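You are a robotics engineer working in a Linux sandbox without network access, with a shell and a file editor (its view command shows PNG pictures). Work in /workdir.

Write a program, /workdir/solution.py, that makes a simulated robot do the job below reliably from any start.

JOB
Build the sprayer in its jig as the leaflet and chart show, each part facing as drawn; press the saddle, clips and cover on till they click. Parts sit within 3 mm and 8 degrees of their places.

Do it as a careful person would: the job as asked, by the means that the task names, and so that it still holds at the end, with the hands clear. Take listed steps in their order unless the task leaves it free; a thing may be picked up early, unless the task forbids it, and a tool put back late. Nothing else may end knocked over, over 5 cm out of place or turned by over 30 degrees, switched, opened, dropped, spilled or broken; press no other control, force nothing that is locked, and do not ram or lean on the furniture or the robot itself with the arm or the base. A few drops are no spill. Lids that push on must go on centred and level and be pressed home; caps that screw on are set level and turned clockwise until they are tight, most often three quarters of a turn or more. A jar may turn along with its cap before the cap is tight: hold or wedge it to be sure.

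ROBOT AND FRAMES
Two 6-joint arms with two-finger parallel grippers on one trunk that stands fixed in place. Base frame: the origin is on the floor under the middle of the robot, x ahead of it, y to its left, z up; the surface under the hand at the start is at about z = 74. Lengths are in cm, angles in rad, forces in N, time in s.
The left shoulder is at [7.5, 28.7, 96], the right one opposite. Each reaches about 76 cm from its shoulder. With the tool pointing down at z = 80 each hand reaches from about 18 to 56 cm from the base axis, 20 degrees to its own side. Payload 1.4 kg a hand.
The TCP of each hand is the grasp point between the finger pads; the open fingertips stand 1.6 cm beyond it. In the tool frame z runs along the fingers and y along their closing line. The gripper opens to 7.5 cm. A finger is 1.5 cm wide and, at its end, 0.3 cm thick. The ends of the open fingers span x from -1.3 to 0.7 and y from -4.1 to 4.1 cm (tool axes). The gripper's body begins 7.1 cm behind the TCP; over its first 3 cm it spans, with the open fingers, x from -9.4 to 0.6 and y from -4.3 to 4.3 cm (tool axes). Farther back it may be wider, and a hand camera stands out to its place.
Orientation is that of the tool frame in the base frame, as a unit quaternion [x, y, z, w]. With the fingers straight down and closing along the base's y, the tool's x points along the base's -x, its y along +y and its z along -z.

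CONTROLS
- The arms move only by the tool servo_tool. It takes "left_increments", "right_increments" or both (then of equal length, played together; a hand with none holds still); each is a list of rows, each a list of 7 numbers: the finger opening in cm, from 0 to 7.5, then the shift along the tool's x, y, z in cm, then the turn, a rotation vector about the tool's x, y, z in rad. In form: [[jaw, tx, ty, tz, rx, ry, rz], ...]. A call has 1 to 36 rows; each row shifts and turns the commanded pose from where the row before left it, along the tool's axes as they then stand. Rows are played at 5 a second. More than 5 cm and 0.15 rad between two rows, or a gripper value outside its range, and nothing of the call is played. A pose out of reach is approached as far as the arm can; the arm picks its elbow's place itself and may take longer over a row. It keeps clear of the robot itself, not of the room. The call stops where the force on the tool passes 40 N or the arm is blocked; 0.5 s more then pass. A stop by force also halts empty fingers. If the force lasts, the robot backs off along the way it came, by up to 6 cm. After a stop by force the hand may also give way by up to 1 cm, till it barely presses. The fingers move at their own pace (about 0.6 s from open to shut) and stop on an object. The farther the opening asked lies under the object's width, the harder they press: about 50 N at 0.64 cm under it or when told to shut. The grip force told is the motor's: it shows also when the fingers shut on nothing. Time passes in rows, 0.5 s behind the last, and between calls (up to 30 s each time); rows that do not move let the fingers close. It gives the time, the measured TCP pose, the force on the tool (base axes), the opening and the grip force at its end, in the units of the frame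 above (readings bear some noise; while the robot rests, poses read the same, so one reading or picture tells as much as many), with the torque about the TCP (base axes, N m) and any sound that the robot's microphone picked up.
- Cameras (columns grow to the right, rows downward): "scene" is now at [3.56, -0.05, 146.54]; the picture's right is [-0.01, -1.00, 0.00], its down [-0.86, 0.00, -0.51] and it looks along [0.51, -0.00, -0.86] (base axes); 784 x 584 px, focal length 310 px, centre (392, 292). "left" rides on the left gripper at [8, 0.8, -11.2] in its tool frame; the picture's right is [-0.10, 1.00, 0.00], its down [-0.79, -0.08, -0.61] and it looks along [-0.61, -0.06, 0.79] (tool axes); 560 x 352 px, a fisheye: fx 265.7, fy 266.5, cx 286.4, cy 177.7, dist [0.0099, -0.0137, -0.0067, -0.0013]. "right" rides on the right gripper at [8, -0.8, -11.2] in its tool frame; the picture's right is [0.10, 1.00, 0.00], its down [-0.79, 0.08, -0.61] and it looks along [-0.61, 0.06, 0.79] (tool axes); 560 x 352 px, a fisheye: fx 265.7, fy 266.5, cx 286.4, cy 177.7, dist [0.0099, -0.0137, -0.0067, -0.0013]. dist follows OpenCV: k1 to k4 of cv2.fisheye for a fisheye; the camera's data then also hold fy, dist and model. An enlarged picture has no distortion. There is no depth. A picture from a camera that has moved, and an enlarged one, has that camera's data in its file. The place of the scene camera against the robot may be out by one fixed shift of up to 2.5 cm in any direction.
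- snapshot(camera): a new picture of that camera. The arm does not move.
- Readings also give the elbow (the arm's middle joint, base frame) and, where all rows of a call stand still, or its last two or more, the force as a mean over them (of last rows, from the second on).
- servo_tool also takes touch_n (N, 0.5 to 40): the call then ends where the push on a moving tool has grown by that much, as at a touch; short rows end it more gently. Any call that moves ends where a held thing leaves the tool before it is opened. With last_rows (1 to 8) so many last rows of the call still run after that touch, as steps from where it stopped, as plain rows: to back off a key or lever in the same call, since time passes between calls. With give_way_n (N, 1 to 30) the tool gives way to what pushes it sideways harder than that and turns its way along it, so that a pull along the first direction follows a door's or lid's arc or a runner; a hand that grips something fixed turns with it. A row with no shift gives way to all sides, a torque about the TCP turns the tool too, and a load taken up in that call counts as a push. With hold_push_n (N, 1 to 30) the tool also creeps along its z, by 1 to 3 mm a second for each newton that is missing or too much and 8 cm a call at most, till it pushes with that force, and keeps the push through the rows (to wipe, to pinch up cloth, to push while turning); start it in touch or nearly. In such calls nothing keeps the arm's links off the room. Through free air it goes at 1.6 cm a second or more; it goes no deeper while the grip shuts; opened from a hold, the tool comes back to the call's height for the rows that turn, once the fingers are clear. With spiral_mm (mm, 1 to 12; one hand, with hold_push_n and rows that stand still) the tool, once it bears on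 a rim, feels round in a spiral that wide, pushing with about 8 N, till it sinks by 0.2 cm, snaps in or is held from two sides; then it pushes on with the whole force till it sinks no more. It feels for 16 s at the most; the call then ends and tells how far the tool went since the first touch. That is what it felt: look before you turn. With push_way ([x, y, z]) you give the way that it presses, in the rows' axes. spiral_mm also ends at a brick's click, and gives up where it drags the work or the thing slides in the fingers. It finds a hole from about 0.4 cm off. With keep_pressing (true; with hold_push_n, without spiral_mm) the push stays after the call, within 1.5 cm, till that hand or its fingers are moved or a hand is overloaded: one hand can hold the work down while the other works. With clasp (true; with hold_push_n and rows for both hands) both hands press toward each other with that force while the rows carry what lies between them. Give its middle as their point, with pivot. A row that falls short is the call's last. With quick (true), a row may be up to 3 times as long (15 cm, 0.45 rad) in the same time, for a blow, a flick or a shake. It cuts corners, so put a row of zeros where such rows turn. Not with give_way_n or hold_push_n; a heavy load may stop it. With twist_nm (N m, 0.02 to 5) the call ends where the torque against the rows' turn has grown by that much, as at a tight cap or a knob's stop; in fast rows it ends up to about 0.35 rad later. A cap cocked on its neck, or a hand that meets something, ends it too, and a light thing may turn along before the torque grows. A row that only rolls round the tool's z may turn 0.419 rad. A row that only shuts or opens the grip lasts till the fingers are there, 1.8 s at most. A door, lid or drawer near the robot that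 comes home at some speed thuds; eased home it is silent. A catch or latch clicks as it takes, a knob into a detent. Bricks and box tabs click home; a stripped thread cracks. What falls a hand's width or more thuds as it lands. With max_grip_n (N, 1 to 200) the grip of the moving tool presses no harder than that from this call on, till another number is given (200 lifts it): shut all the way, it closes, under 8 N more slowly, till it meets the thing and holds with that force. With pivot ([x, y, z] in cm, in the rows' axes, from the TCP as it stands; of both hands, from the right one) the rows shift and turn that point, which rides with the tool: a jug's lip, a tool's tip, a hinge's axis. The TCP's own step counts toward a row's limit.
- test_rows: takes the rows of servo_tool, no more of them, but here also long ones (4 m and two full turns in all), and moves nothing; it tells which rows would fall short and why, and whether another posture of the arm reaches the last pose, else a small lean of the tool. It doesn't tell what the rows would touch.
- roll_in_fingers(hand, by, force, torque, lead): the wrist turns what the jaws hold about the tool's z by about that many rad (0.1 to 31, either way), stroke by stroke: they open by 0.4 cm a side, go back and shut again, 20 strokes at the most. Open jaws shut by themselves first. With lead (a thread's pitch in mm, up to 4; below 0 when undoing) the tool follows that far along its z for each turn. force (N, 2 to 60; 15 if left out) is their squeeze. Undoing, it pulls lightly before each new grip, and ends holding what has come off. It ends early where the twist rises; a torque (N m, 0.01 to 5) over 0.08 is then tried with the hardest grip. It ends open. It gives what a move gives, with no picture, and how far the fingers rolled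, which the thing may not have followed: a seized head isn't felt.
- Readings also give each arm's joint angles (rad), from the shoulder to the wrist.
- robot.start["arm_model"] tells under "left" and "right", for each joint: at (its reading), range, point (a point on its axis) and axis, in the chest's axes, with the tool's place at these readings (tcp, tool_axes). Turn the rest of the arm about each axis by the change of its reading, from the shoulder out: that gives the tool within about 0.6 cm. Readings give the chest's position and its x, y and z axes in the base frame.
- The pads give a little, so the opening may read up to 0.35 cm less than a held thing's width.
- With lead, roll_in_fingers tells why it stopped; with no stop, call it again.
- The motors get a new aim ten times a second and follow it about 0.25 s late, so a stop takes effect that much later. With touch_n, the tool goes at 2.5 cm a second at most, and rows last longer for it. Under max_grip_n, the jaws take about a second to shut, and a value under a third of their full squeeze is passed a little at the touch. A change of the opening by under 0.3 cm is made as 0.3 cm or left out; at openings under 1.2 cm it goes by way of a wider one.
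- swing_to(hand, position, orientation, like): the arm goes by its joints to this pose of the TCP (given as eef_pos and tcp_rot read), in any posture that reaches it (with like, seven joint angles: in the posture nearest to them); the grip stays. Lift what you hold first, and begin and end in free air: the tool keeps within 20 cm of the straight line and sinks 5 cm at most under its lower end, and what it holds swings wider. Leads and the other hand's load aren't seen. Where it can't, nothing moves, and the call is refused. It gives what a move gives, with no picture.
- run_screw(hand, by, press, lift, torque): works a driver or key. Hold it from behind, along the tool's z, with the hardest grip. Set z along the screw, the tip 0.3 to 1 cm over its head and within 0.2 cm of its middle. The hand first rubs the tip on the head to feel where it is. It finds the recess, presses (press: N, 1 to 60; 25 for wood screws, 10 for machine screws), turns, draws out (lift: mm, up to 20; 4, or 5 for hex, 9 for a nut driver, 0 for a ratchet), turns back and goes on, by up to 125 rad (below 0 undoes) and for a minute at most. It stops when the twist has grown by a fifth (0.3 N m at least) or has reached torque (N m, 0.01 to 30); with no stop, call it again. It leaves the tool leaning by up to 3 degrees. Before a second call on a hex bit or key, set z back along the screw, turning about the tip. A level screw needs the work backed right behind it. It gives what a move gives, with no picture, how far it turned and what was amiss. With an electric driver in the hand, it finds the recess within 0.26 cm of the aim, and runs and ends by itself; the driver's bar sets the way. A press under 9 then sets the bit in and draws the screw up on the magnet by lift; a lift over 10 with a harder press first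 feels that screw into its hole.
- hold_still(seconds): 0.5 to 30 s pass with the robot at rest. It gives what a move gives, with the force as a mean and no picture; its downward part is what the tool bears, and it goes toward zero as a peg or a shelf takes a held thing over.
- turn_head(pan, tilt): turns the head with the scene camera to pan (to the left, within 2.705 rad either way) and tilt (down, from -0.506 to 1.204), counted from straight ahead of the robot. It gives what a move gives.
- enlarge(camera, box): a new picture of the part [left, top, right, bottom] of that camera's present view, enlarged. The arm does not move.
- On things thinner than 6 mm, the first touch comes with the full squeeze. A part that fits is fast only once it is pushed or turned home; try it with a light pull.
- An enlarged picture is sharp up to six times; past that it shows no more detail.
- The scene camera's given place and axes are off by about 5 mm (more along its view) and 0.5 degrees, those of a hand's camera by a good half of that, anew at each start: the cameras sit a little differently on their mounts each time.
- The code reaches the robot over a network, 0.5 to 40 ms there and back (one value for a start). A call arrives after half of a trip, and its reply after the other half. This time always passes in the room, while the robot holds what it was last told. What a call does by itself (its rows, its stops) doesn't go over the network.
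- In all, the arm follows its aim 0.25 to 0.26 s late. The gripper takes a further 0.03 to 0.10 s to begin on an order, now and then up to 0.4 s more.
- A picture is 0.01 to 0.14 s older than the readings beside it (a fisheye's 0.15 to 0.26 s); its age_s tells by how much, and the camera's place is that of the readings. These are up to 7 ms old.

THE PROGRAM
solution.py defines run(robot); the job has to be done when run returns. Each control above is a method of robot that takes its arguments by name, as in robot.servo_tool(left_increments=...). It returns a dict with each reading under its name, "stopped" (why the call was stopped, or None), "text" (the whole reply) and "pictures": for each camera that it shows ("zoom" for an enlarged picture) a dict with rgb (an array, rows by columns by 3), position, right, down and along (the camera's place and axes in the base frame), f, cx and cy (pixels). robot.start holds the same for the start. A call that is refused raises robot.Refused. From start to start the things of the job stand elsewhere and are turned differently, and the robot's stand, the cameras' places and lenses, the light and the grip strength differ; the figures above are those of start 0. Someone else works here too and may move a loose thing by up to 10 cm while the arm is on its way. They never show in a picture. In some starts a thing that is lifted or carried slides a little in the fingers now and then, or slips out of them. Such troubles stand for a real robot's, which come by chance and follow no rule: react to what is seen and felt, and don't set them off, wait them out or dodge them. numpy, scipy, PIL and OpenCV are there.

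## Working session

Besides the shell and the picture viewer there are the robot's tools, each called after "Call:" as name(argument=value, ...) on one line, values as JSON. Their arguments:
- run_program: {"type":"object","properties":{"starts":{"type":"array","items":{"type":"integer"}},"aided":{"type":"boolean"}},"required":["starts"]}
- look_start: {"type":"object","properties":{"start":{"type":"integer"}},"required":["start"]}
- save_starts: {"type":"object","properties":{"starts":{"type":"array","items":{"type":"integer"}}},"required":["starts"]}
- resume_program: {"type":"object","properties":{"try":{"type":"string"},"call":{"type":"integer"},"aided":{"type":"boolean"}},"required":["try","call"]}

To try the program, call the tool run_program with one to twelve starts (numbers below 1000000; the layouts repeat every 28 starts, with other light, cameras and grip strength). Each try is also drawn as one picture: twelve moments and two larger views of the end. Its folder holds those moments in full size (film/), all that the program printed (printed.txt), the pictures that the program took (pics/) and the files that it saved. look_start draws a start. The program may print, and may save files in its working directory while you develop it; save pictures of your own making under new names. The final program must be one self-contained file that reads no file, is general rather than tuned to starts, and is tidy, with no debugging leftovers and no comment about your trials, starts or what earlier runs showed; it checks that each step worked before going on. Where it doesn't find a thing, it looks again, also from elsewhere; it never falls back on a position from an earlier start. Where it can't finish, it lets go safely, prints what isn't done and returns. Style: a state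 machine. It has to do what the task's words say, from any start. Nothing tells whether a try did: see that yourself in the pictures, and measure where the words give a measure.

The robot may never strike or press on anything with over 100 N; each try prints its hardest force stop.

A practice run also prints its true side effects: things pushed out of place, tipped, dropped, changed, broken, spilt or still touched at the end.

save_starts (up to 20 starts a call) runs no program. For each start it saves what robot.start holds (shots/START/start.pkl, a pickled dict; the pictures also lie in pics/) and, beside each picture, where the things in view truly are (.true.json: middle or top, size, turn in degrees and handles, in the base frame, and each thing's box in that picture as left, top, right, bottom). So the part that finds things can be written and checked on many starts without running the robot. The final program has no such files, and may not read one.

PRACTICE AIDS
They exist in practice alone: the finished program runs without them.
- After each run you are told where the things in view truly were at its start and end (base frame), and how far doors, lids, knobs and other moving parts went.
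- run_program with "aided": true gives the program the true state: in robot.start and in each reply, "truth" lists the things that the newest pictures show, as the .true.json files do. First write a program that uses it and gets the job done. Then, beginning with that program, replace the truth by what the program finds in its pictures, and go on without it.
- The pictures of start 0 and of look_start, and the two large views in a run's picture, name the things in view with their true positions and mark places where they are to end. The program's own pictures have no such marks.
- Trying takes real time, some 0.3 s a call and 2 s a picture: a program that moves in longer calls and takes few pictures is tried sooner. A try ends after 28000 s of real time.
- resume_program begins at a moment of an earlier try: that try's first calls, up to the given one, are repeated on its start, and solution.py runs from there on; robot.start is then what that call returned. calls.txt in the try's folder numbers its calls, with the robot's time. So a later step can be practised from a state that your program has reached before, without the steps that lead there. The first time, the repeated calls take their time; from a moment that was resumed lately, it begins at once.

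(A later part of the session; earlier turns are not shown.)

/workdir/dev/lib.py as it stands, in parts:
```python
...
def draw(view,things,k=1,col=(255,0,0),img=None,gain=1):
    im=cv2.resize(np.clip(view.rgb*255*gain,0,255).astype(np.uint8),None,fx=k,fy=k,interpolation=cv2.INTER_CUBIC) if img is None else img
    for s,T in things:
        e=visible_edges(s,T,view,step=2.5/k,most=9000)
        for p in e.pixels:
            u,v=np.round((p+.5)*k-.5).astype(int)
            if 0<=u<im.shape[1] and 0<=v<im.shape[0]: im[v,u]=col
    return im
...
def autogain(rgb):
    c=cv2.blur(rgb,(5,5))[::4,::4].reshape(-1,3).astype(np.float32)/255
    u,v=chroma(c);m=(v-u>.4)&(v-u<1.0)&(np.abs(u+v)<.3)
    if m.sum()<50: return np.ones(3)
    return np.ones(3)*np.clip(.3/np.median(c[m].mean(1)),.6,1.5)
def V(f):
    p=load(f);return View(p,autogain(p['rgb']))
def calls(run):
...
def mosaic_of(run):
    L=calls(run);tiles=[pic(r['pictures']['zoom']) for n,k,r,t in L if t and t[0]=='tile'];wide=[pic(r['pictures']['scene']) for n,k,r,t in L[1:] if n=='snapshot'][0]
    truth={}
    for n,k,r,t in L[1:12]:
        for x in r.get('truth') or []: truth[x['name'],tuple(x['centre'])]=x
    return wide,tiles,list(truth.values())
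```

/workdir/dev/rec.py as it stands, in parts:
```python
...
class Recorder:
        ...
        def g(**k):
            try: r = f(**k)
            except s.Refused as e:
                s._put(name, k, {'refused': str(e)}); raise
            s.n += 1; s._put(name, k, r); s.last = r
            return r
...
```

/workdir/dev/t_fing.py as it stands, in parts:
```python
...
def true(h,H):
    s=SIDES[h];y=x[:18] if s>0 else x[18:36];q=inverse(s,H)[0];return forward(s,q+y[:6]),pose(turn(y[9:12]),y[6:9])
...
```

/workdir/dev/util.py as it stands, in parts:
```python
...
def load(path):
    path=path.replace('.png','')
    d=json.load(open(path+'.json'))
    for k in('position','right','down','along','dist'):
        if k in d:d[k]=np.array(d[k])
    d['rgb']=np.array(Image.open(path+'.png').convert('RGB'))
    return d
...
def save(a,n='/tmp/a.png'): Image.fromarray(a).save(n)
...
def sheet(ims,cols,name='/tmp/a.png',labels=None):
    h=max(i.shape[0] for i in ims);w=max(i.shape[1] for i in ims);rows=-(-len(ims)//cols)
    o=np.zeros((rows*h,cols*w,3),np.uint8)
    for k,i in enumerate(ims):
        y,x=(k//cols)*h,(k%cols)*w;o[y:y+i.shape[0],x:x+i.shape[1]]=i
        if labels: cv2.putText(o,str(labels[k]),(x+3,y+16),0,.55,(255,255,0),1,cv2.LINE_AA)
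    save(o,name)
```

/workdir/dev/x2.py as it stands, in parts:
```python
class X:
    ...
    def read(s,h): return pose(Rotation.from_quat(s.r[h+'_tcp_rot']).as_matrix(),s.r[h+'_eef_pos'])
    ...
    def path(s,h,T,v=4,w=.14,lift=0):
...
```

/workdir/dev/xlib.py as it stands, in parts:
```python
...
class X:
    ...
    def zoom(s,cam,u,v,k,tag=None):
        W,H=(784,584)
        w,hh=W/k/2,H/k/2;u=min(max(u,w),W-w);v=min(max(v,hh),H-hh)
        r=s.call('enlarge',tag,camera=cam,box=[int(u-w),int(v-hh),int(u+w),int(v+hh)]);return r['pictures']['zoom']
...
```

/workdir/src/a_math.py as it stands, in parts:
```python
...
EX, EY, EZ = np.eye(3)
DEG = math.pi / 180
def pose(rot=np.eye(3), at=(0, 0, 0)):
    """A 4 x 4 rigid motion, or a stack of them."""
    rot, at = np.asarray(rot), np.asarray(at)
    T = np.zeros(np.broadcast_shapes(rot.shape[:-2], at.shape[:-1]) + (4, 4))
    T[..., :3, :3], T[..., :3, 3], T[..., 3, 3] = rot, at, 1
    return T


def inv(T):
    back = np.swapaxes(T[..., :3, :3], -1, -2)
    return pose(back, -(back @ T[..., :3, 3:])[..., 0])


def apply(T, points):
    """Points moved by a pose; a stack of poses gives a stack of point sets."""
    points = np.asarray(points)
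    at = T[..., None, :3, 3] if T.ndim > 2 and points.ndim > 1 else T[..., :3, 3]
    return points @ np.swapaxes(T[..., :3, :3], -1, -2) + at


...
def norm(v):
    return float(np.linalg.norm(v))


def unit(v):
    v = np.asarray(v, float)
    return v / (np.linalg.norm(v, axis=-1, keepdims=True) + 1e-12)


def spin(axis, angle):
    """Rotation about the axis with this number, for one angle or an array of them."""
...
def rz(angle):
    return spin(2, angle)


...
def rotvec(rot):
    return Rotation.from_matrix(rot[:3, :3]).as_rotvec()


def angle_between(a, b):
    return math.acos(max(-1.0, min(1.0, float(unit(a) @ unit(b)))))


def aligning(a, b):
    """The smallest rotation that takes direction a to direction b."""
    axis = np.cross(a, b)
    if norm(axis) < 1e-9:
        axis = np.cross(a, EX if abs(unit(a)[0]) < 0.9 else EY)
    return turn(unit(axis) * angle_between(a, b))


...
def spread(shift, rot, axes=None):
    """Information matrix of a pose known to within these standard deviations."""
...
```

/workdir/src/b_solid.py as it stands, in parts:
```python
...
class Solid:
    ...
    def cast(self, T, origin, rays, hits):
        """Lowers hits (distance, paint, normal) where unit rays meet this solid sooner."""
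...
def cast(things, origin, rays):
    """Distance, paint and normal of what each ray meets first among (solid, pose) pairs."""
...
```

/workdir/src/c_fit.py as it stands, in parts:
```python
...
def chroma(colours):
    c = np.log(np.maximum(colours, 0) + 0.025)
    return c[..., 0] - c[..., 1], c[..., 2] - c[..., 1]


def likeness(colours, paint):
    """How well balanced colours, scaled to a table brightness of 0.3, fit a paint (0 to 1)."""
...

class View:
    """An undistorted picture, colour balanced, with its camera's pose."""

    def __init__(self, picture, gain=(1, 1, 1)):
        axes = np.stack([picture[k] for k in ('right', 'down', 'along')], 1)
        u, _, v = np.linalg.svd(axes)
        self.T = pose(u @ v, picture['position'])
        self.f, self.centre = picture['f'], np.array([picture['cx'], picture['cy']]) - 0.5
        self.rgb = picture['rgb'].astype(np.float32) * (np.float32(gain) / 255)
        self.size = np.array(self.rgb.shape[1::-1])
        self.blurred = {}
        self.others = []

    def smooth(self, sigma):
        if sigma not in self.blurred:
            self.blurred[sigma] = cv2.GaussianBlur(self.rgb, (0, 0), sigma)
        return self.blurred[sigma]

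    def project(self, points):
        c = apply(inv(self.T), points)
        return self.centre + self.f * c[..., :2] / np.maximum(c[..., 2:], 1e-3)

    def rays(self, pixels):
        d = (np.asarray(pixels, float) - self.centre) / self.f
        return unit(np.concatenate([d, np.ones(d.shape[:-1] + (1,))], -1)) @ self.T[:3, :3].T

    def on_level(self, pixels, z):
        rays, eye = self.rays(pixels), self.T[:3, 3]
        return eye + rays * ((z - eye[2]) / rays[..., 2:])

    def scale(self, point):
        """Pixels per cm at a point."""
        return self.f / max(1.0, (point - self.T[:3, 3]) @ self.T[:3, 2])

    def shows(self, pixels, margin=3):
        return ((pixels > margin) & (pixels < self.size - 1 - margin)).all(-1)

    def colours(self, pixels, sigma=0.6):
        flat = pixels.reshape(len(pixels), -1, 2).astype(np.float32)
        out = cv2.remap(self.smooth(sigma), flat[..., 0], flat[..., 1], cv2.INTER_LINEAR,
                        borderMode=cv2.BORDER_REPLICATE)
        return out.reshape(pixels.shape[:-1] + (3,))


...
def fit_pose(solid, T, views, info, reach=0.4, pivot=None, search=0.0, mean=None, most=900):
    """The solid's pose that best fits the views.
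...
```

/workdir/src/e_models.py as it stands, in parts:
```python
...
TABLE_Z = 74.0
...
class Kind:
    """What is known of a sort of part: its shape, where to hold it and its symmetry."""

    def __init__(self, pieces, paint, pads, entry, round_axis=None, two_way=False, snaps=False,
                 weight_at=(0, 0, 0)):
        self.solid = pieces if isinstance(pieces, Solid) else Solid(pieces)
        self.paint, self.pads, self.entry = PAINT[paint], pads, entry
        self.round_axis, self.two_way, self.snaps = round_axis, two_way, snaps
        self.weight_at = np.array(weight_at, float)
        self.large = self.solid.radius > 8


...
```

```bash
cd /workdir; ls runs runs/004_start0/pics runs/010_start28 runs/010_start28/pics pics shots/3 shots/3/pics; python3 -c "
import json;d=json.load(open('shots/3/pics/000_scene.true.json'));print(type(d));
for x in (d if isinstance(d,list) else d['things']):print(x)" | cut -c1-330
```

```text
pics:

runs:
002_start1
003_start0
004_start0
005_start0
005_start1
005_start11
005_start15
006_start17
007_start17
008_start0
009_start28
009_start29
009_start30
009_start31
009_start32
009_start33
010_start28
011_start29
011_start31

runs/004_start0/pics:
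000_left.json
000_left.png
000_right.json
000_right.png
000_scene.json
000_scene.png
004_scene.json
004_scene.png
005_zoom.json
005_zoom.png
006_zoom.json
006_zoom.png
007_zoom.json
007_zoom.png
008_zoom.json
008_zoom.png
009_zoom.json
009_zoom.png
010_zoom.json
010_zoom.png
011_zoom.json
011_zoom.png
012_zoom.json
012_zoom.png
013_zoom.json
013_zoom.png
014_zoom.json
014_zoom.png
015_zoom.json
015_zoom.png
016_zoom.json
016_zoom.png
017_zoom.json
017_zoom.png
018_zoom.json
018_zoom.png
019_zoom.json
019_zoom.png
020_zoom.json
020_zoom.png
021_zoom.json
021_zoom.png
022_zoom.json
022_zoom.png
023_zoom.json
023_zoom.png
024_zoom.json
024_zoom.png

runs/010_start28:
calls.pkl
calls.txt
film
film.png
pics
printed.txt
solution.py

runs/010_start28/pics:
000_left.json
000_left.png
000_right.json
000_right.png
000_scene.json
000_scene.png
003_scene.json
003_scene.png
004_zoom.json
004_zoom.png
005_zoom.json
005_zoom.png
006_zoom.json
006_zoom.png
007_zoom.json
007_zoom.png
008_zoom.json
008_zoom.png
009_zoom.json
009_zoom.png
010_zoom.json
010_zoom.png
011_zoom.json
011_zoom.png
015_zoom.json
015_zoom.png
017_zoom.json
017_zoom.png
020_zoom.json
020_zoom.png

shots/3:
pics
start.pkl

shots/3/pics:
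000_left.json
000_left.png
000_left.true.json
000_right.json
000_right.png
000_right.true.json
000_scene.json
000_scene.png
000_scene.true.json
<class 'dict'>
{'name': 'lower shell', 'centre': [56.0, 19.8, 75.8], 'size': [22.2, 18.5, 4.1], 'yaw': -97.0, 'tilt': 2, 'foot_top_z': [73.3, 78.3], 'box': [245, 225, 339, 292]}
{'name': 'pump motor', 'centre': [49.7, 42.2, 75.3], 'size': [4.8, 2.6, 2.6], 'yaw': 25.0, 'tilt': 0, 'foot_top_z': [74.0, 76.6], 'box': [185, 280, 203, 300]}
{'name': 'water pump', 'centre': [28.3, -9.4, 75.3], 'size': [4.0, 2.6, 2.6], 'yaw': -134.0, 'tilt': 0, 'foot_top_z': [74.0, 76.6], 'box': [414, 341, 435, 363]}
{'name': 'inline filter', 'centre': [63.5, -5.6, 74.9], 'size': [3.2, 1.8, 1.8], 'yaw': -103.0, 'tilt': 0, 'foot_top_z': [74.0, 75.8], 'box': [384, 222, 397, 230]}
{'name': 'inlet valve', 'centre': [37.8, 33.1, 75.5], 'size': [2.2, 3.3, 2.1], 'yaw': -8.0, 'tilt': 29, 'foot_top_z': [74.0, 76.9], 'box': [215, 325, 234, 338]}
{'name': 'lamp board', 'centre': [28.9, 30.3, 76.4], 'size': [0.2, 3.4, 3.2], 'yaw': -86.0, 'tilt': 0, 'foot_top_z': [74.8, 78.0], 'box': [228, 358, 236, 379]}
{'name': 'brass jet', 'centre': [27.6, 33.4, 75.6], 'size': [1.9, 1.6, 1.6], 'yaw': -21.0, 'tilt': 0, 'foot_top_z': [74.8, 76.4], 'box': [212, 373, 223, 383]}
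{'name': 'battery cell', 'centre': [45.0, -7.4, 75.9], 'size': [1.8, 6.5, 1.8], 'yaw': -145.0, 'tilt': 0, 'foot_top_z': [75.0, 76.8], 'box': [393, 273, 419, 295]}
{'name': 'control board', 'centre': [33.9, -30.8, 76.1], 'size': [0.5, 7.0, 2.6], 'yaw': -90.0, 'tilt': 0, 'foot_top_z': [74.8, 77.4], 'box': [514, 300, 526, 333]}
{'name': 'charging board', 'centre': [36.5, -36.9, 76.1], 'size': [4.0, 0.5, 2.6], 'yaw': -90.0, 'tilt': 0, 'foot_top_z': [74.8, 77.4]}
{'name': 'trigger switch', 'centre': [29.9, -54.0, 75.1], 'size': [2.8, 0.6, 2.3], 'yaw': 134.0, 'tilt': 0, 'foot_top_z': [74.0, 76.2], 'box': [621, 318, 633, 332]}
{'name': 'motor saddle', 'centre': [30.2, 8.6, 74.6], 'size': [1.2, 3.6, 2.0], 'yaw': 171.0, 'tilt': 90, 'foot_top_z': [74.0, 75.2], 'box': [331, 348, 349, 360]}
{'name': 'cell clip', 'centre': [26.2, -35.3, 74.6], 'size': [2.7, 1.2, 1.7], 'yaw': -113.0, 'tilt': 90, 'foot_top_z': [74.0, 75.2], 'box': [541, 344, 556, 357]}
{'name': 'cell clip', 'centre': [55.8, -21.6, 74.6], 'size': [2.7, 1.2, 1.7], 'yaw': 49.0, 'tilt': 90, 'foot_top_z': [74.0, 75.2]}
{'name': 'vented cover', 'centre': [54.1, -36.1, 75.3], 'size': [22.2, 18.5, 2.7], 'yaw': -89.0, 'tilt': 0, 'foot_top_z': [74.0, 76.7], 'box': [484, 212, 555, 281]}
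{'name': 'kitting board', 'centre': [33.9, -35.4, 75.0], 'size': [25.0, 11.0, 2.0], 'yaw': -90.0, 'tilt': 0, 'foot_top_z': [74.0, 76.0], 'box': [476, 291, 602, 347]}
```

View /workdir/start0/pics/000_scene.png

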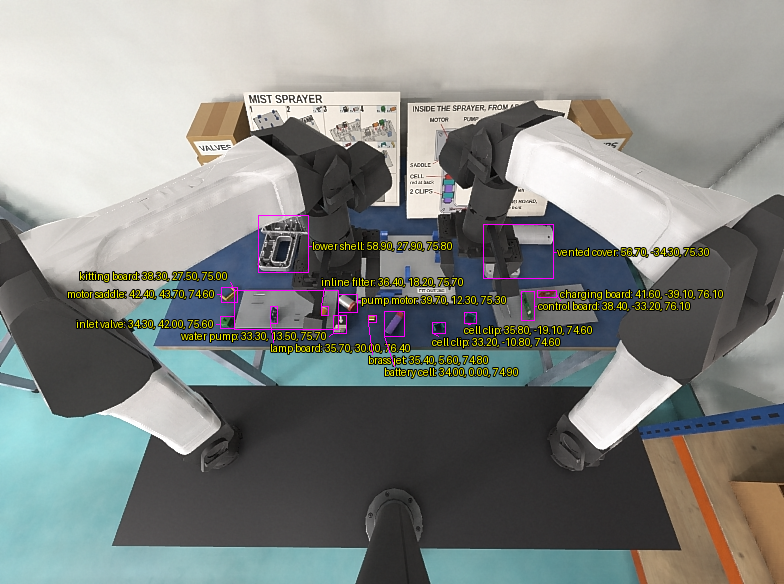

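```bash
cd /workdir/dev; cat > /tmp/t.py <<'E'
import sys;sys.path.insert(0,'/workdir/dev')
from lib import *
wide,tiles,truth=mosaic_of('010_start28')
m=np.vstack([np.hstack([t['rgb'] for t in tiles[:4]]),np.hstack([t['rgb'] for t in tiles[4:]])])
print(m.shape,tiles[0]['f'],tiles[0]['cx'],tiles[0]['cy'])
save(cv2.resize(m,None,fx=.6,fy=.6,interpolation=cv2.INTER_AREA),'/tmp/a.png')
for t in truth: print({k:v for k,v in t.items() if k!='box'})
E
python3 /tmp/t.py
```

```text
(1168, 3136, 3) 1760.4 1568.2 584.0
{'name': 'lower shell', 'centre': [58.9, 27.9, 75.8], 'size': [22.2, 18.5, 4.1], 'yaw': -93.0, 'tilt': 2, 'foot_top_z': [73.3, 78.3]}
{'name': 'pump motor', 'centre': [39.7, 12.3, 75.3], 'size': [4.8, 2.6, 2.6], 'yaw': 53.0, 'tilt': 0, 'foot_top_z': [74.0, 76.6]}
{'name': 'water pump', 'centre': [33.3, 13.5, 75.7], 'size': [4.0, 2.6, 2.6], 'yaw': -171.0, 'tilt': 22, 'foot_top_z': [74.0, 77.4]}
{'name': 'inline filter', 'centre': [36.4, 18.2, 75.7], 'size': [3.2, 1.8, 1.8], 'yaw': -15.0, 'tilt': 0, 'foot_top_z': [74.8, 76.6]}
{'name': 'inlet valve', 'centre': [34.3, 42.0, 75.6], 'size': [2.2, 3.3, 2.1], 'yaw': -11.0, 'tilt': 90, 'foot_top_z': [74.0, 77.3]}
{'name': 'lamp board', 'centre': [35.7, 30.0, 76.4], 'size': [0.2, 3.4, 3.2], 'yaw': -90.0, 'tilt': 0, 'foot_top_z': [74.8, 78.0]}
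{'name': 'brass jet', 'centre': [35.4, 5.6, 74.8], 'size': [1.9, 1.6, 1.6], 'yaw': -95.0, 'tilt': 0, 'foot_top_z': [74.0, 75.6]}
{'name': 'battery cell', 'centre': [34.0, 0.0, 74.9], 'size': [1.8, 6.5, 1.8], 'yaw': -122.0, 'tilt': 0, 'foot_top_z': [74.0, 75.8]}
{'name': 'control board', 'centre': [38.4, -33.2, 76.1], 'size': [0.5, 7.0, 2.6], 'yaw': -84.0, 'tilt': 0, 'foot_top_z': [74.8, 77.4]}
{'name': 'charging board', 'centre': [41.6, -39.1, 76.1], 'size': [4.0, 0.5, 2.6], 'yaw': -84.0, 'tilt': 0, 'foot_top_z': [74.8, 77.4]}
{'name': 'trigger switch', 'centre': [57.8, -20.0, 75.1], 'size': [2.8, 0.6, 2.3], 'yaw': -51.0, 'tilt': 0, 'foot_top_z': [74.0, 76.2]}
{'name': 'motor saddle', 'centre': [42.4, 43.7, 74.6], 'size': [1.2, 3.6, 2.0], 'yaw': -127.0, 'tilt': 90, 'foot_top_z': [74.0, 75.2]}
{'name': 'cell clip', 'centre': [35.8, -19.1, 74.6], 'size': [2.7, 1.2, 1.7], 'yaw': 64.0, 'tilt': 90, 'foot_top_z': [74.0, 75.2]}
{'name': 'cell clip', 'centre': [33.2, -10.8, 74.6], 'size': [2.7, 1.2, 1.7], 'yaw': 110.0, 'tilt': 90, 'foot_top_z': [74.0, 75.2]}
{'name': 'vented cover', 'centre': [56.7, -34.3, 75.3], 'size': [22.2, 18.5, 2.7], 'yaw': -92.0, 'tilt': 0, 'foot_top_z': [74.0, 76.7]}
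{'name': 'kitting board', 'centre': [38.8, -37.8, 75.0], 'size': [25.0, 11.0, 2.0], 'yaw': -84.0, 'tilt': 0, 'foot_top_z': [74.0, 76.0]}
```

View /tmp/a.png

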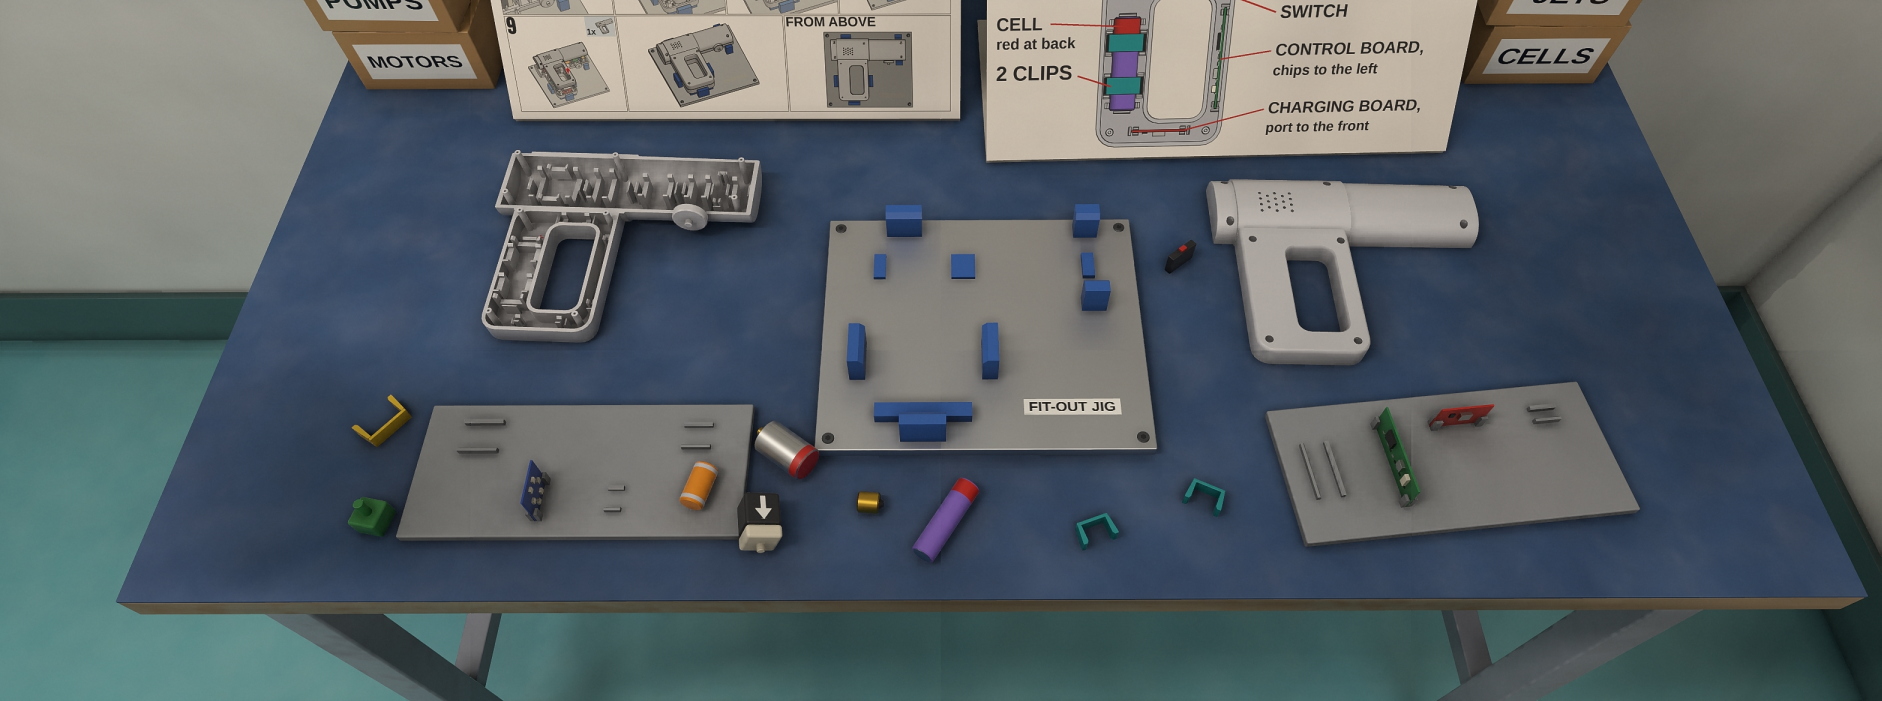

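```bash
cd /workdir/dev; cat > /tmp/t.py <<'E'
import sys;sys.path.insert(0,'/workdir/dev')
from lib import *
import glob
fs=sorted(glob.glob('/workdir/runs/004_start0/pics/*zoom.png'))
ims=[cv2.resize(load(f)['rgb'],None,fx=.3,fy=.3,interpolation=cv2.INTER_AREA) for f in fs]
sheet(ims,5,labels=[f.split('/')[-1][:3] for f in fs])
E
python3 /tmp/t.py
```

```text
(no output)
```

View /tmp/a.png

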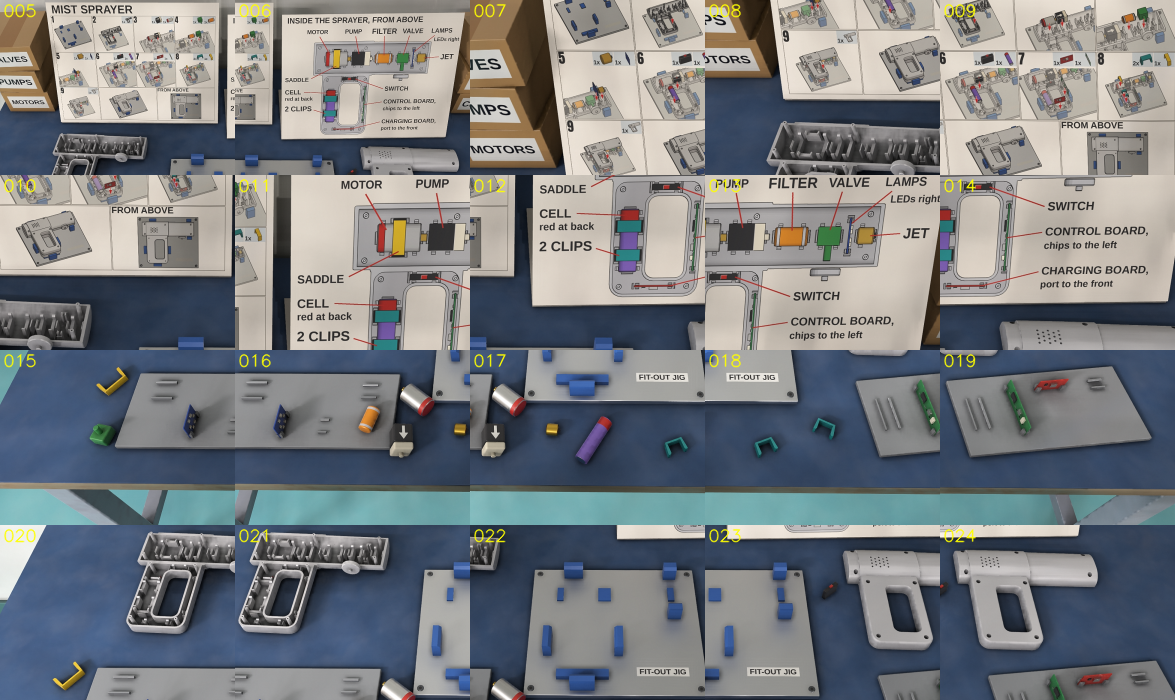

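```bash
cd /workdir/dev; cat > /tmp/t.py <<'E'
import sys;sys.path.insert(0,'/workdir/dev')
from lib import *
ims=[load('/workdir/runs/004_start0/pics/%03d_zoom.png'%i)['rgb'] for i in (5,6)]
sheet(ims,2)
E
python3 /tmp/t.py
```

```text
(no output)
```

View /tmp/a.png

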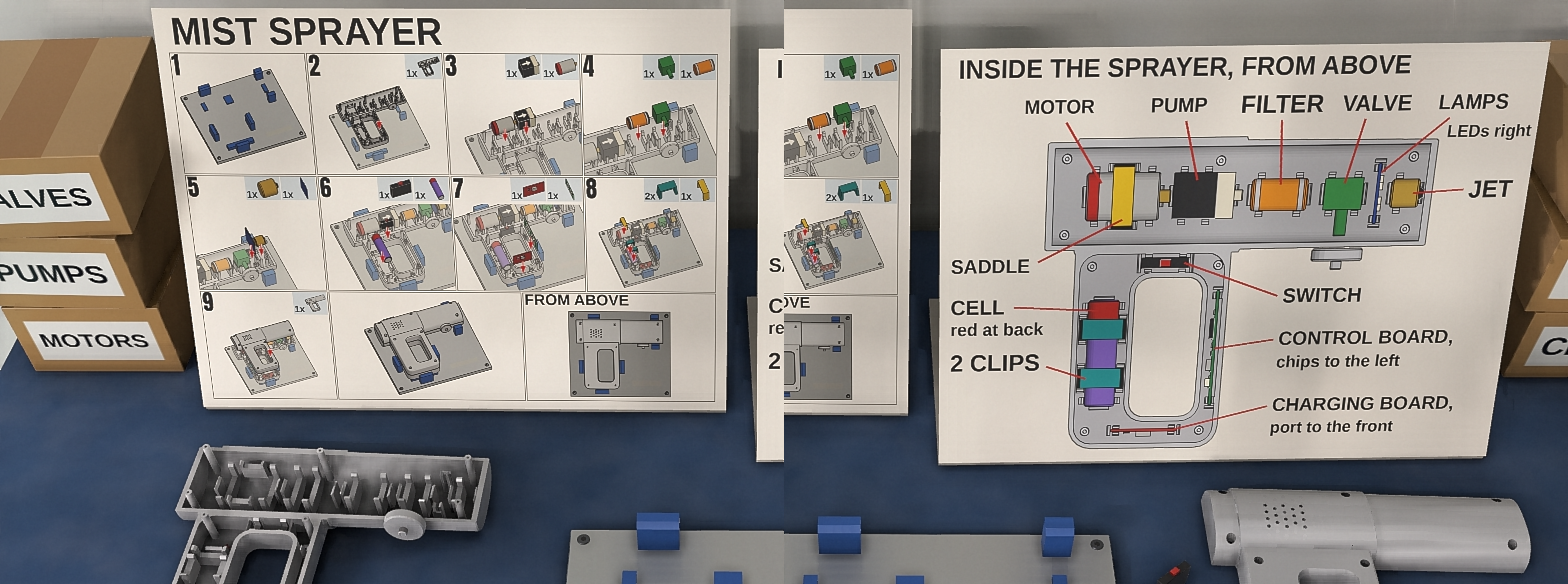

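```bash
cd /workdir; python3 - <<'E'
import re
p='src/c_fit.py';s=open(p).read()
a=s.index('class View:');b=s.index('    def project(self, points):')
s=s[:a]+'''class View:
    """An undistorted picture, its camera's pose and the gain that balances its colours."""

    def __init__(self, raw, T, f, centre, gain=1.0):
        self.raw, self.T, self.f, self.centre, self.gain = raw, T, f, centre, gain
        self.size = np.array(raw.shape[1::-1])
        self.blurred = {}
        self.others = []

    @classmethod
    def of(cls, picture):
        u, _, v = np.linalg.svd(np.stack([picture[k] for k in ('right', 'down', 'along')], 1))
        return cls(picture['rgb'], pose(u @ v, picture['position']), picture['f'],
                   np.array([picture['cx'], picture['cy']]) - 0.5)

    def cut(self, low, side, shrink=1.0):
        """The box of these sides, from this pixel on, as a view of its own."""
        side = np.ceil(np.broadcast_to(side, 2)).astype(int)
        size = np.round(side * shrink).astype(int)
        patch = cv2.getRectSubPix(self.raw, tuple(side.tolist()), tuple((low + (side - 1) / 2).tolist()))
        view = View(cv2.resize(patch, tuple(size.tolist()), interpolation=cv2.INTER_AREA), self.T,
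                    self.f * size[0] / side[0], (self.centre - low + 0.5) * size / side - 0.5, self.gain)
        view.others = self.others
        return view

    def around(self, point, radius, pixels=None):
        """What lies within a radius of a point, shrunk to so many pixels a side."""
        half = math.ceil(radius * self.scale(point))
        return self.cut(np.round(self.project(point)) - half, 2 * half, pixels / (2 * half) if pixels else 1.0)

    def smooth(self, sigma):
        if sigma not in self.blurred:
            colours = self.raw.astype(np.float32) * (np.float32(self.gain) / 255)
            self.blurred[sigma] = cv2.GaussianBlur(colours, (0, 0), sigma)
        return self.blurred[sigma]

    def pixels(self):
        return np.stack(np.meshgrid(np.arange(self.size[0]), np.arange(self.size[1])), -1)

'''+s[b:]
open(p,'w').write(s)
p='dev/lib.py';s=open(p).read()
s=s.replace("np.clip(view.rgb*255*gain,0,255)","np.clip(view.raw*np.float32(view.gain)*gain,0,255)")
s=s.replace("p=load(f);return View(p,autogain(p['rgb']))","p=load(f);v=View.of(p);v.gain=autogain(p['rgb']);return v")
open(p,'w').write(s)
E
cat > /tmp/t.py <<'E'
import sys;sys.path.insert(0,'/workdir/dev')
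from lib import *
import glob
for run in ('008_start0','007_start17'):
  out=[]
  for f in sorted(glob.glob(f'/workdir/runs/{run}/pics/*zoom.png'))[::3]:
    rgb=load(f)['rgb'];c=cv2.blur(rgb,(5,5))[::4,::4].reshape(-1,3).astype(np.float32)/255
    u,v=chroma(c);m=(v-u>.4)&(v-u<1.0)&(np.abs(u+v)<.3);g=(np.hypot(u,v)<.15)&(c.mean(1)>.3)
    print(f[-12:-9],'mean %.2f'%c.mean(),'table',m.mean().round(2),np.median(c[m],0) if m.sum()>50 else '','grey',g.mean().round(2),np.median(c[g],0) if g.sum()>50 else '')
E
python3 /tmp/t.py
```

```text
006 mean 0.49 table 0.54 [0.263 0.337 0.455] grey 0.4 [0.733 0.729 0.718]
012 mean 0.46 table 0.31 [0.247 0.318 0.431] grey 0.49 [0.643 0.635 0.616]
016 mean 0.52 table 0.31 [0.286 0.369 0.494] grey 0.64 [0.698 0.69  0.675]
022 mean 0.27 table 0.07 [0.204 0.259 0.376] grey 0.24 [0.722 0.729 0.714]
027 mean 0.49 table 0.0  grey 0.73 [0.631 0.651 0.639]
031 mean 0.49 table 0.0  grey 0.71 [0.659 0.678 0.667]
036 mean 0.45 table 0.0  grey 0.5 [0.675 0.694 0.69 ]
043 mean 0.53 table 0.24 [0.231 0.329 0.455] grey 0.6 [0.643 0.635 0.62 ]
051 mean 0.47 table 0.28 [0.231 0.314 0.424] grey 0.56 [0.596 0.596 0.58 ]
058 mean 0.62 table 0.23 [0.263 0.337 0.451] grey 0.68 [0.745 0.733 0.702]
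066 mean 0.48 table 0.36 [0.259 0.329 0.439] grey 0.51 [0.671 0.667 0.643]
074 mean 0.54 table 0.25 [0.251 0.329 0.451] grey 0.6 [0.678 0.671 0.651]
081 mean 0.47 table 0.27 [0.235 0.306 0.408] grey 0.56 [0.596 0.588 0.573]
090 mean 0.52 table 0.18 [0.235 0.302 0.416] grey 0.59 [0.69  0.702 0.702]
097 mean 0.44 table 0.28 [0.208 0.271 0.376] grey 0.55 [0.592 0.6   0.596]
104 mean 0.48 table 0.22 [0.204 0.275 0.384] grey 0.65 [0.573 0.58  0.58 ]
111 mean 0.53 table 0.29 [0.255 0.329 0.447] grey 0.55 [0.706 0.718 0.722]
118 mean 0.48 table 0.23 [0.204 0.275 0.392] grey 0.64 [0.58  0.588 0.588]
006 mean 0.45 table 0.47 [0.247 0.325 0.42 ] grey 0.44 [0.647 0.631 0.58 ]
011 mean 0.51 table 0.06 [0.227 0.302 0.412] grey 0.83 [0.569 0.561 0.537]
017 mean 0.36 table 0.2 [0.208 0.271 0.365] grey 0.54 [0.443 0.435 0.424]
025 mean 0.42 table 0.01 [0.145 0.2   0.271] grey 0.77 [0.471 0.467 0.443]
034 mean 0.35 table 0.39 [0.212 0.271 0.361] grey 0.43 [0.455 0.451 0.443]
042 mean 0.38 table 0.19 [0.157 0.2   0.267] grey 0.6 [0.478 0.475 0.467]
046 mean 0.36 table 0.42 [0.271 0.337 0.443] grey 0.32 [0.49 0.49 0.49]
052 mean 0.43 table 0.29 [0.259 0.329 0.435] grey 0.59 [0.498 0.506 0.506]
060 mean 0.32 table 0.44 [0.204 0.275 0.376] grey 0.4 [0.408 0.416 0.412]
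068 mean 0.41 table 0.37 [0.208 0.263 0.349] grey 0.51 [0.549 0.553 0.553]
075 mean 0.41 table 0.24 [0.239 0.294 0.392] grey 0.68 [0.467 0.475 0.475]
083 mean 0.33 table 0.87 [0.255 0.322 0.427] grey 0.01 [0.549 0.553 0.545]
090 mean 0.35 table 0.82 [0.251 0.333 0.451] grey 0.07 [0.584 0.592 0.596]
098 mean 0.33 table 0.58 [0.18  0.243 0.329] grey 0.33 [0.514 0.514 0.502]
105 mean 0.45 table 0.11 [0.184 0.282 0.475] grey 0.76 [0.537 0.541 0.525]
114 mean 0.53 table 0.1 [0.176 0.255 0.388] grey 0.74 [0.612 0.612 0.576]
121 mean 0.38 table 0.22 [0.369 0.455 0.584] grey 0.01 [0.957 0.957 0.941]
128 mean 0.38 table 0.72 [0.286 0.365 0.471] grey 0.15 [0.616 0.62  0.608]
135 mean 0.52 table 0.22 [0.282 0.373 0.49 ] grey 0.74 [0.6   0.612 0.592]
142 mean 0.41 table 0.22 [0.22  0.29  0.376] grey 0.65 [0.506 0.514 0.502]
149 mean 0.45 table 0.04 [0.271 0.333 0.424] grey 0.67 [0.565 0.569 0.553]
155 mean 0.43 table 0.53 [0.294 0.376 0.486] grey 0.33 [0.635 0.639 0.624]
162 mean 0.42 table 0.37 [0.259 0.333 0.435] grey 0.31 [0.769 0.761 0.737]
```

```bash
cd /workdir; python3 - <<'E'
p='src/c_fit.py';s=open(p).read()
s=s.replace('''class View:
''','''def balance(raw):
    """The gain that makes the grey things among these colours grey, and the table 0.3 bright."""
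    colours = raw.reshape(-1, 3) / np.float32(255)
    u, v = chroma(colours)
    light = colours.mean(1)
    plain = (np.hypot(u, v) < 0.2) & (light > 0.3) & (light < 0.9)
    table = (v - u > 0.35) & (v - u < 0.95) & (np.abs(u + v) < 0.25)
    tint, levels = np.ones(3), [(0.0, 0.03)]
    if plain.mean() > 0.04:
        tint = np.median(light[plain, None] / colours[plain], 0)
        levels.append((math.log(0.55 / np.median(light[plain])), 0.3 * plain.mean()))
    if table.mean() > 0.04:
        levels.append((math.log(0.3 / np.median(light[table])), table.mean()))
    values, weights = zip(*levels)
    return tint * math.exp(np.average(values, weights=weights))


class View:
''')
s=s.replace("np.array([picture['cx'], picture['cy']]) - 0.5)","np.array([picture['cx'], picture['cy']]) - 0.5, balance(picture['rgb'][::6, ::6]))")
open(p,'w').write(s)
p='dev/lib.py';s=open(p).read()
s=s.replace("p=load(f);v=View.of(p);v.gain=autogain(p['rgb']);return v","return View.of(load(f))")
s+='''
def mosaic_view(run):
    wide,tiles,truth=mosaic_of(run)
    m=np.vstack([np.hstack([t['rgb'] for t in tiles[:4]]),np.hstack([t['rgb'] for t in tiles[4:8]])])
    v=View.of(dict(tiles[0],rgb=m));v.T=View.of(wide).T
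    return v,truth
'''
open(p,'w').write(s)
p='src/e_models.py';s=open(p).read()
s=s.replace('''        self.round_axis, self.two_way, self.snaps = round_axis, two_way, snaps
        self.weight_at = np.array(weight_at, float)
        self.large = self.solid.radius > 8
''','''        self.round_axis, self.snaps = round_axis, snaps
        self.weight_at = np.array(weight_at, float)
        self.large = self.solid.radius > 8
        rolls = np.eye(3)[None] if round_axis is None else spin(round_axis, np.arange(24) * np.pi / 12)
        self.twins = pose(np.concatenate([rolls, rolls @ rz(np.pi)]) if two_way else rolls)
        downs = []
        for down in (-EZ,) if self.large else (-EZ, EZ, -EX, EX, -EY, EY):
            if not any((self.twins[:, :3, :3] @ down @ other > 0.99).any() for other in downs):
                downs.append(down)
        self.lies = [aligning(down, -EZ) for down in downs]

    def nearest_twin(self, T, other):
        """The pose that looks like T and is turned least from the other."""
        twins = T @ self.twins
        T = twins[(twins[:, :3, :3] * other[:3, :3]).sum((1, 2)).argmax()]
        if self.round_axis is None:
            return T
        axis = self.round_axis
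        return pose(aligning(other[:3, axis], T[:3, axis]) @ other[:3, :3], T[:3, 3])

    def apart(self, T, other):
        """Distance and angle between two poses of the part."""
        T = self.nearest_twin(T, other)
        return norm(T[:3, 3] - other[:3, 3]), norm(rotvec(T @ inv(other)))

    def levelled(self, T):
        """The nearest pose in which the part lies on a face, and the angle to it."""
        if self.round_axis is None:
            ups = np.vstack([T[:3, :3].T, -T[:3, :3].T])
        else:
            axis = T[:3, self.round_axis]
            ups = unit([axis, -axis, EZ - axis * axis[2]])
        up = ups[ups[:, 2].argmax()]
        return pose(aligning(up, EZ) @ T[:3, :3], T[:3, 3]), angle_between(up, EZ)
''')
s=s.replace("its shape, where to hold it and its symmetry.","its shape, where to hold it, its symmetry and how it can lie.")
open(p,'w').write(s)
E
cat > src/f_finder.py <<'E'


# ---------------------------------------------------------------- height maps

class Relief:
    """The height of some things over a grid in the base frame."""
    CELL = 0.1
    LOW, HIGH = np.array([10.0, -80.0]), np.array([95.0, 80.0])

    def __init__(self, things=()):
        self.height = np.full(np.round((self.HIGH - self.LOW) / self.CELL).astype(int), TABLE_Z, np.float32)
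        self.grown = {}
        for solid, T in things:
            for piece in solid.pieces:
                self.add(piece, T)

    def add(self, piece, T):
        corners = apply(T, piece.corners)
        low, high = self.cells(corners.min(0)), self.cells(corners.max(0)) + 1
        x, y = ((np.arange(low[i], high[i]) * self.CELL + self.LOW[i]).astype(np.float32) for i in (0, 1))
        normals = piece.normals @ T[:3, :3].T
        top, bottom = corners[:, 2].max(), -1e3
        for (a, b, c), d in zip(normals.tolist(), (piece.offsets + normals @ T[:3, 3] + 0.02).tolist()):
            level = (d - a * x[:, None] - b * y) / (c if abs(c) > 1e-3 else math.copysign(1e-3, c))
            top, bottom = (top, np.maximum(bottom, level)) if math.copysign(1, c) < 0 else (np.minimum(top, level), bottom)
        patch = self.height[low[0]:high[0], low[1]:high[1]]
        np.maximum(patch, np.where(top >= bottom, top, 0), out=patch)

    def cells(self, points):
        index = np.rint((points[..., :2] - self.LOW) / self.CELL).astype(int)
        return np.clip(index, 0, np.array(self.height.shape) - 1)

    def under(self, points, margin=0.0):
        """The greatest height within a margin of each point; the least, for a margin below zero."""
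        if margin and margin not in self.grown:
            side = 2 * round(abs(margin) / self.CELL) + 1
            shape = cv2.getStructuringElement(cv2.MORPH_ELLIPSE if side < 16 else cv2.MORPH_RECT, (side, side))
            self.grown[margin] = (cv2.dilate if margin > 0 else cv2.erode)(self.height, shape)
        index = self.cells(points)
        return self.grown.get(margin, self.height)[index[..., 0], index[..., 1]]

    def sunk(self, points, margin=0.0):
        """How deep the deepest of each set of points lies under the surface."""
        return (self.under(points, margin) - points[..., 2]).max(-1)


# ---------------------------------------------------------------- finding the large things

class Plan:
    """A view redrawn as a map of the table's top."""
    CELL = 0.4

    def __init__(self, view, level=TABLE_Z + 0.8):
        self.x, self.y = (np.arange(Relief.LOW[i], Relief.HIGH[i], self.CELL) for i in (0, 1))
        self.view, self.level = view, level
        points = np.stack([*np.meshgrid(self.x, self.y, indexing='ij'), np.full((len(self.x), len(self.y)), level)], -1)
        small = view.cut(np.zeros(2), view.size, 0.25)
        pixels = small.project(points)
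        self.seen = small.shows(pixels, 0)
        self.colours = small.colours(pixels)
        u, v = chroma(self.colours)
        self.table = self.seen & (likeness(self.colours, PAINT['table']) > 0.3) & (v > 0.12)
        self.plain = (self.seen & (np.hypot(u, v) < 0.22) & (self.colours.mean(2) > 0.16)).astype(np.float32)

    def cells(self, points):
        return (points[..., :2] - Relief.LOW) / self.CELL

    def cover(self, mask, solid, T, value=1):
        """Paints what a thing hides of the map."""
        for piece in solid.pieces:
            flat = self.cells(self.view.on_level(self.view.project(apply(T, piece.corners)), self.level))
            cv2.fillConvexPoly(mask, cv2.convexHull(np.rint(flat[:, ::-1] * 8).astype(np.int32)), value, shift=3)
        return mask

    def guesses(self, solid, z, yaws, taken, count):
        """The poses, best first, in which a solid's outline fits a plain patch that is not yet taken."""
        half = math.ceil(np.linalg.norm(solid.corners[:, :2], axis=1).max() / self.CELL) + 5
        evidence = np.where(taken, 0, np.where(self.table, -1, self.plain)).astype(np.float32)
        body = np.where(taken, -1, evidence).astype(np.float32)
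        upright = np.zeros((2 * half + 1, 2 * half + 1), np.float32)
        for piece in solid.pieces:
            flat = np.rint((piece.corners[:, 1::-1] / self.CELL + half) * 8).astype(np.int32)
            cv2.fillConvexPoly(upright, cv2.convexHull(flat), 1, shift=3)
        found = []
        for yaw in yaws:
            inside = cv2.warpAffine(upright, cv2.getRotationMatrix2D((half, half), yaw / DEG, 1), upright.shape)
            border = cv2.dilate(inside, np.ones((7, 7))) - inside
            score = (cv2.filter2D(body, -1, inside / inside.sum()) - cv2.filter2D(evidence, -1, border / border.sum()))
            for _ in range(2):
                i, j = np.unravel_index(score.argmax(), score.shape)
                found.append((score[i, j], pose(rz(yaw), (self.x[i], self.y[j], z))))
                score[max(0, i - 20):i + 20, max(0, j - 20):j + 20] = -9
        chosen = []
        for score, T in sorted(found, key=lambda f: -f[0]):
            if score > 0.6 and all(norm(T[:3, 3] - S[:3, 3]) > 4 or T[:3, 0] @ S[:3, 0] < 0.95 for S in chosen):
                chosen.append(T)
        return chosen[:count]

    def find(self, solid, z, yaws, taken, others, count=4, info=spread((1.5, 1.5, 0.25), (0.03, 0.03, 0.06))):
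        """Fits, best first, of a large thing that lies on the table."""
        fits = []
        for T in self.guesses(solid, z, yaws, taken, count):
            view = self.view.around(apply(T, solid.middle), solid.radius + 3)
            view.others = others
            rough = fit_pose(solid, T, [view], info, reach=0.8, search=2.5, most=350)
            fits.append(fit_pose(solid, rough.T, [view], info, reach=0.3, mean=T, most=500))
        return sorted(fits, key=lambda fit: -fit.score)


# ---------------------------------------------------------------- finding the small parts

def spots(view, kinds, where):
    """For each kind, the middle pixels of patches that have its main paint."""
    small = view.cut(np.zeros(2), view.size, 0.5)
    colours, found = small.smooth(0.8), {}
    for paint in {kind.paint for kind in kinds}:
        mask = cv2.morphologyEx((likeness(colours, paint) > 0.5).astype(np.uint8), cv2.MORPH_OPEN, np.ones((2, 2)))
        _, _, stats, middles = cv2.connectedComponentsWithStats(mask)
        points = small.on_level(middles[1:], TABLE_Z + 1)
        areas = stats[1:, cv2.CC_STAT_AREA] / np.array([small.scale(p) for p in points]) ** 2
        keep = np.flatnonzero((areas > 0.25) & (areas < 40) & where(points))
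        found[paint] = points[keep[np.argsort(-areas[keep])]]
    return {kind: found[kind.paint] for kind in kinds}


class Patch:
    """A small picture of a place, and how much better than the background each paint explains it."""

    def __init__(self, kind, view, point):
        self.kind, self.solid = kind, kind.solid
        reach = np.linalg.norm(self.solid.corners, axis=1).max()
        self.view = view = view.around(point, 2 * reach + 0.3, 88)
        self.rays = view.rays(view.pixels())
        _, behind, _ = cast(view.others, view.T[:3, 3], self.rays.reshape(-1, 3))
        behind, colours = behind.reshape(88, 88), view.smooth(0.4)
        explained = np.zeros((88, 88), np.float32)
        for paint in np.unique(behind):
            explained[behind == paint] = likeness(colours[behind == paint], paint)
        self.likes = {paint: likeness(colours, paint).astype(np.float32) for paint in set(self.solid.paints)}
        self.gains = {paint: np.log((0.08 + like) / (0.08 + 0.8 * explained)) for paint, like in self.likes.items()}
        self.spare = self.likes[kind.paint] * (1 - explained)

    def paints(self, T, rays):
        return cast([(self.solid, T)], self.view.T[:3, 3], rays.reshape(-1, 3))[1].reshape(rays.shape[:2])

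    def slide(self, T):
        """The evidence for a pose when it is shifted to where it fits best, and the shifted pose."""
        middle = self.view.on_level(np.full(2, 43.5), T[2, 3])
        paints = self.paints(pose(T[:3, :3], middle), self.rays[22:66, 22:66])
        score = sum(cv2.matchTemplate(gain, (paints == paint).astype(np.float32), cv2.TM_CCORR)
                    for paint, gain in self.gains.items())
        row, column = np.unravel_index(score.argmax(), score.shape)
        return score[row, column], pose(T[:3, :3], self.view.on_level(np.array([column, row]) + 21.5, T[2, 3]))

    def agreement(self, T):
        """From 0 to 1: how well the part in this pose has the colours seen, with none left over round it."""
        paints = self.paints(T, self.rays)
        inside = (paints > 0).astype(np.uint8)
        border = cv2.dilate(inside, np.ones((9, 9))) > cv2.dilate(inside, np.ones((3, 3)))
        if not inside.any():
            return 0.0
        shares = [(like[paints == paint].mean(), (paints == paint).sum() ** 0.6)
                  for paint, like in self.likes.items() if (paints == paint).any()]
        return np.average(*zip(*shares), ) * max(0.0, 1 - 1.5 * self.spare[border].mean())
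E
echo
```

```text
(no output)
```

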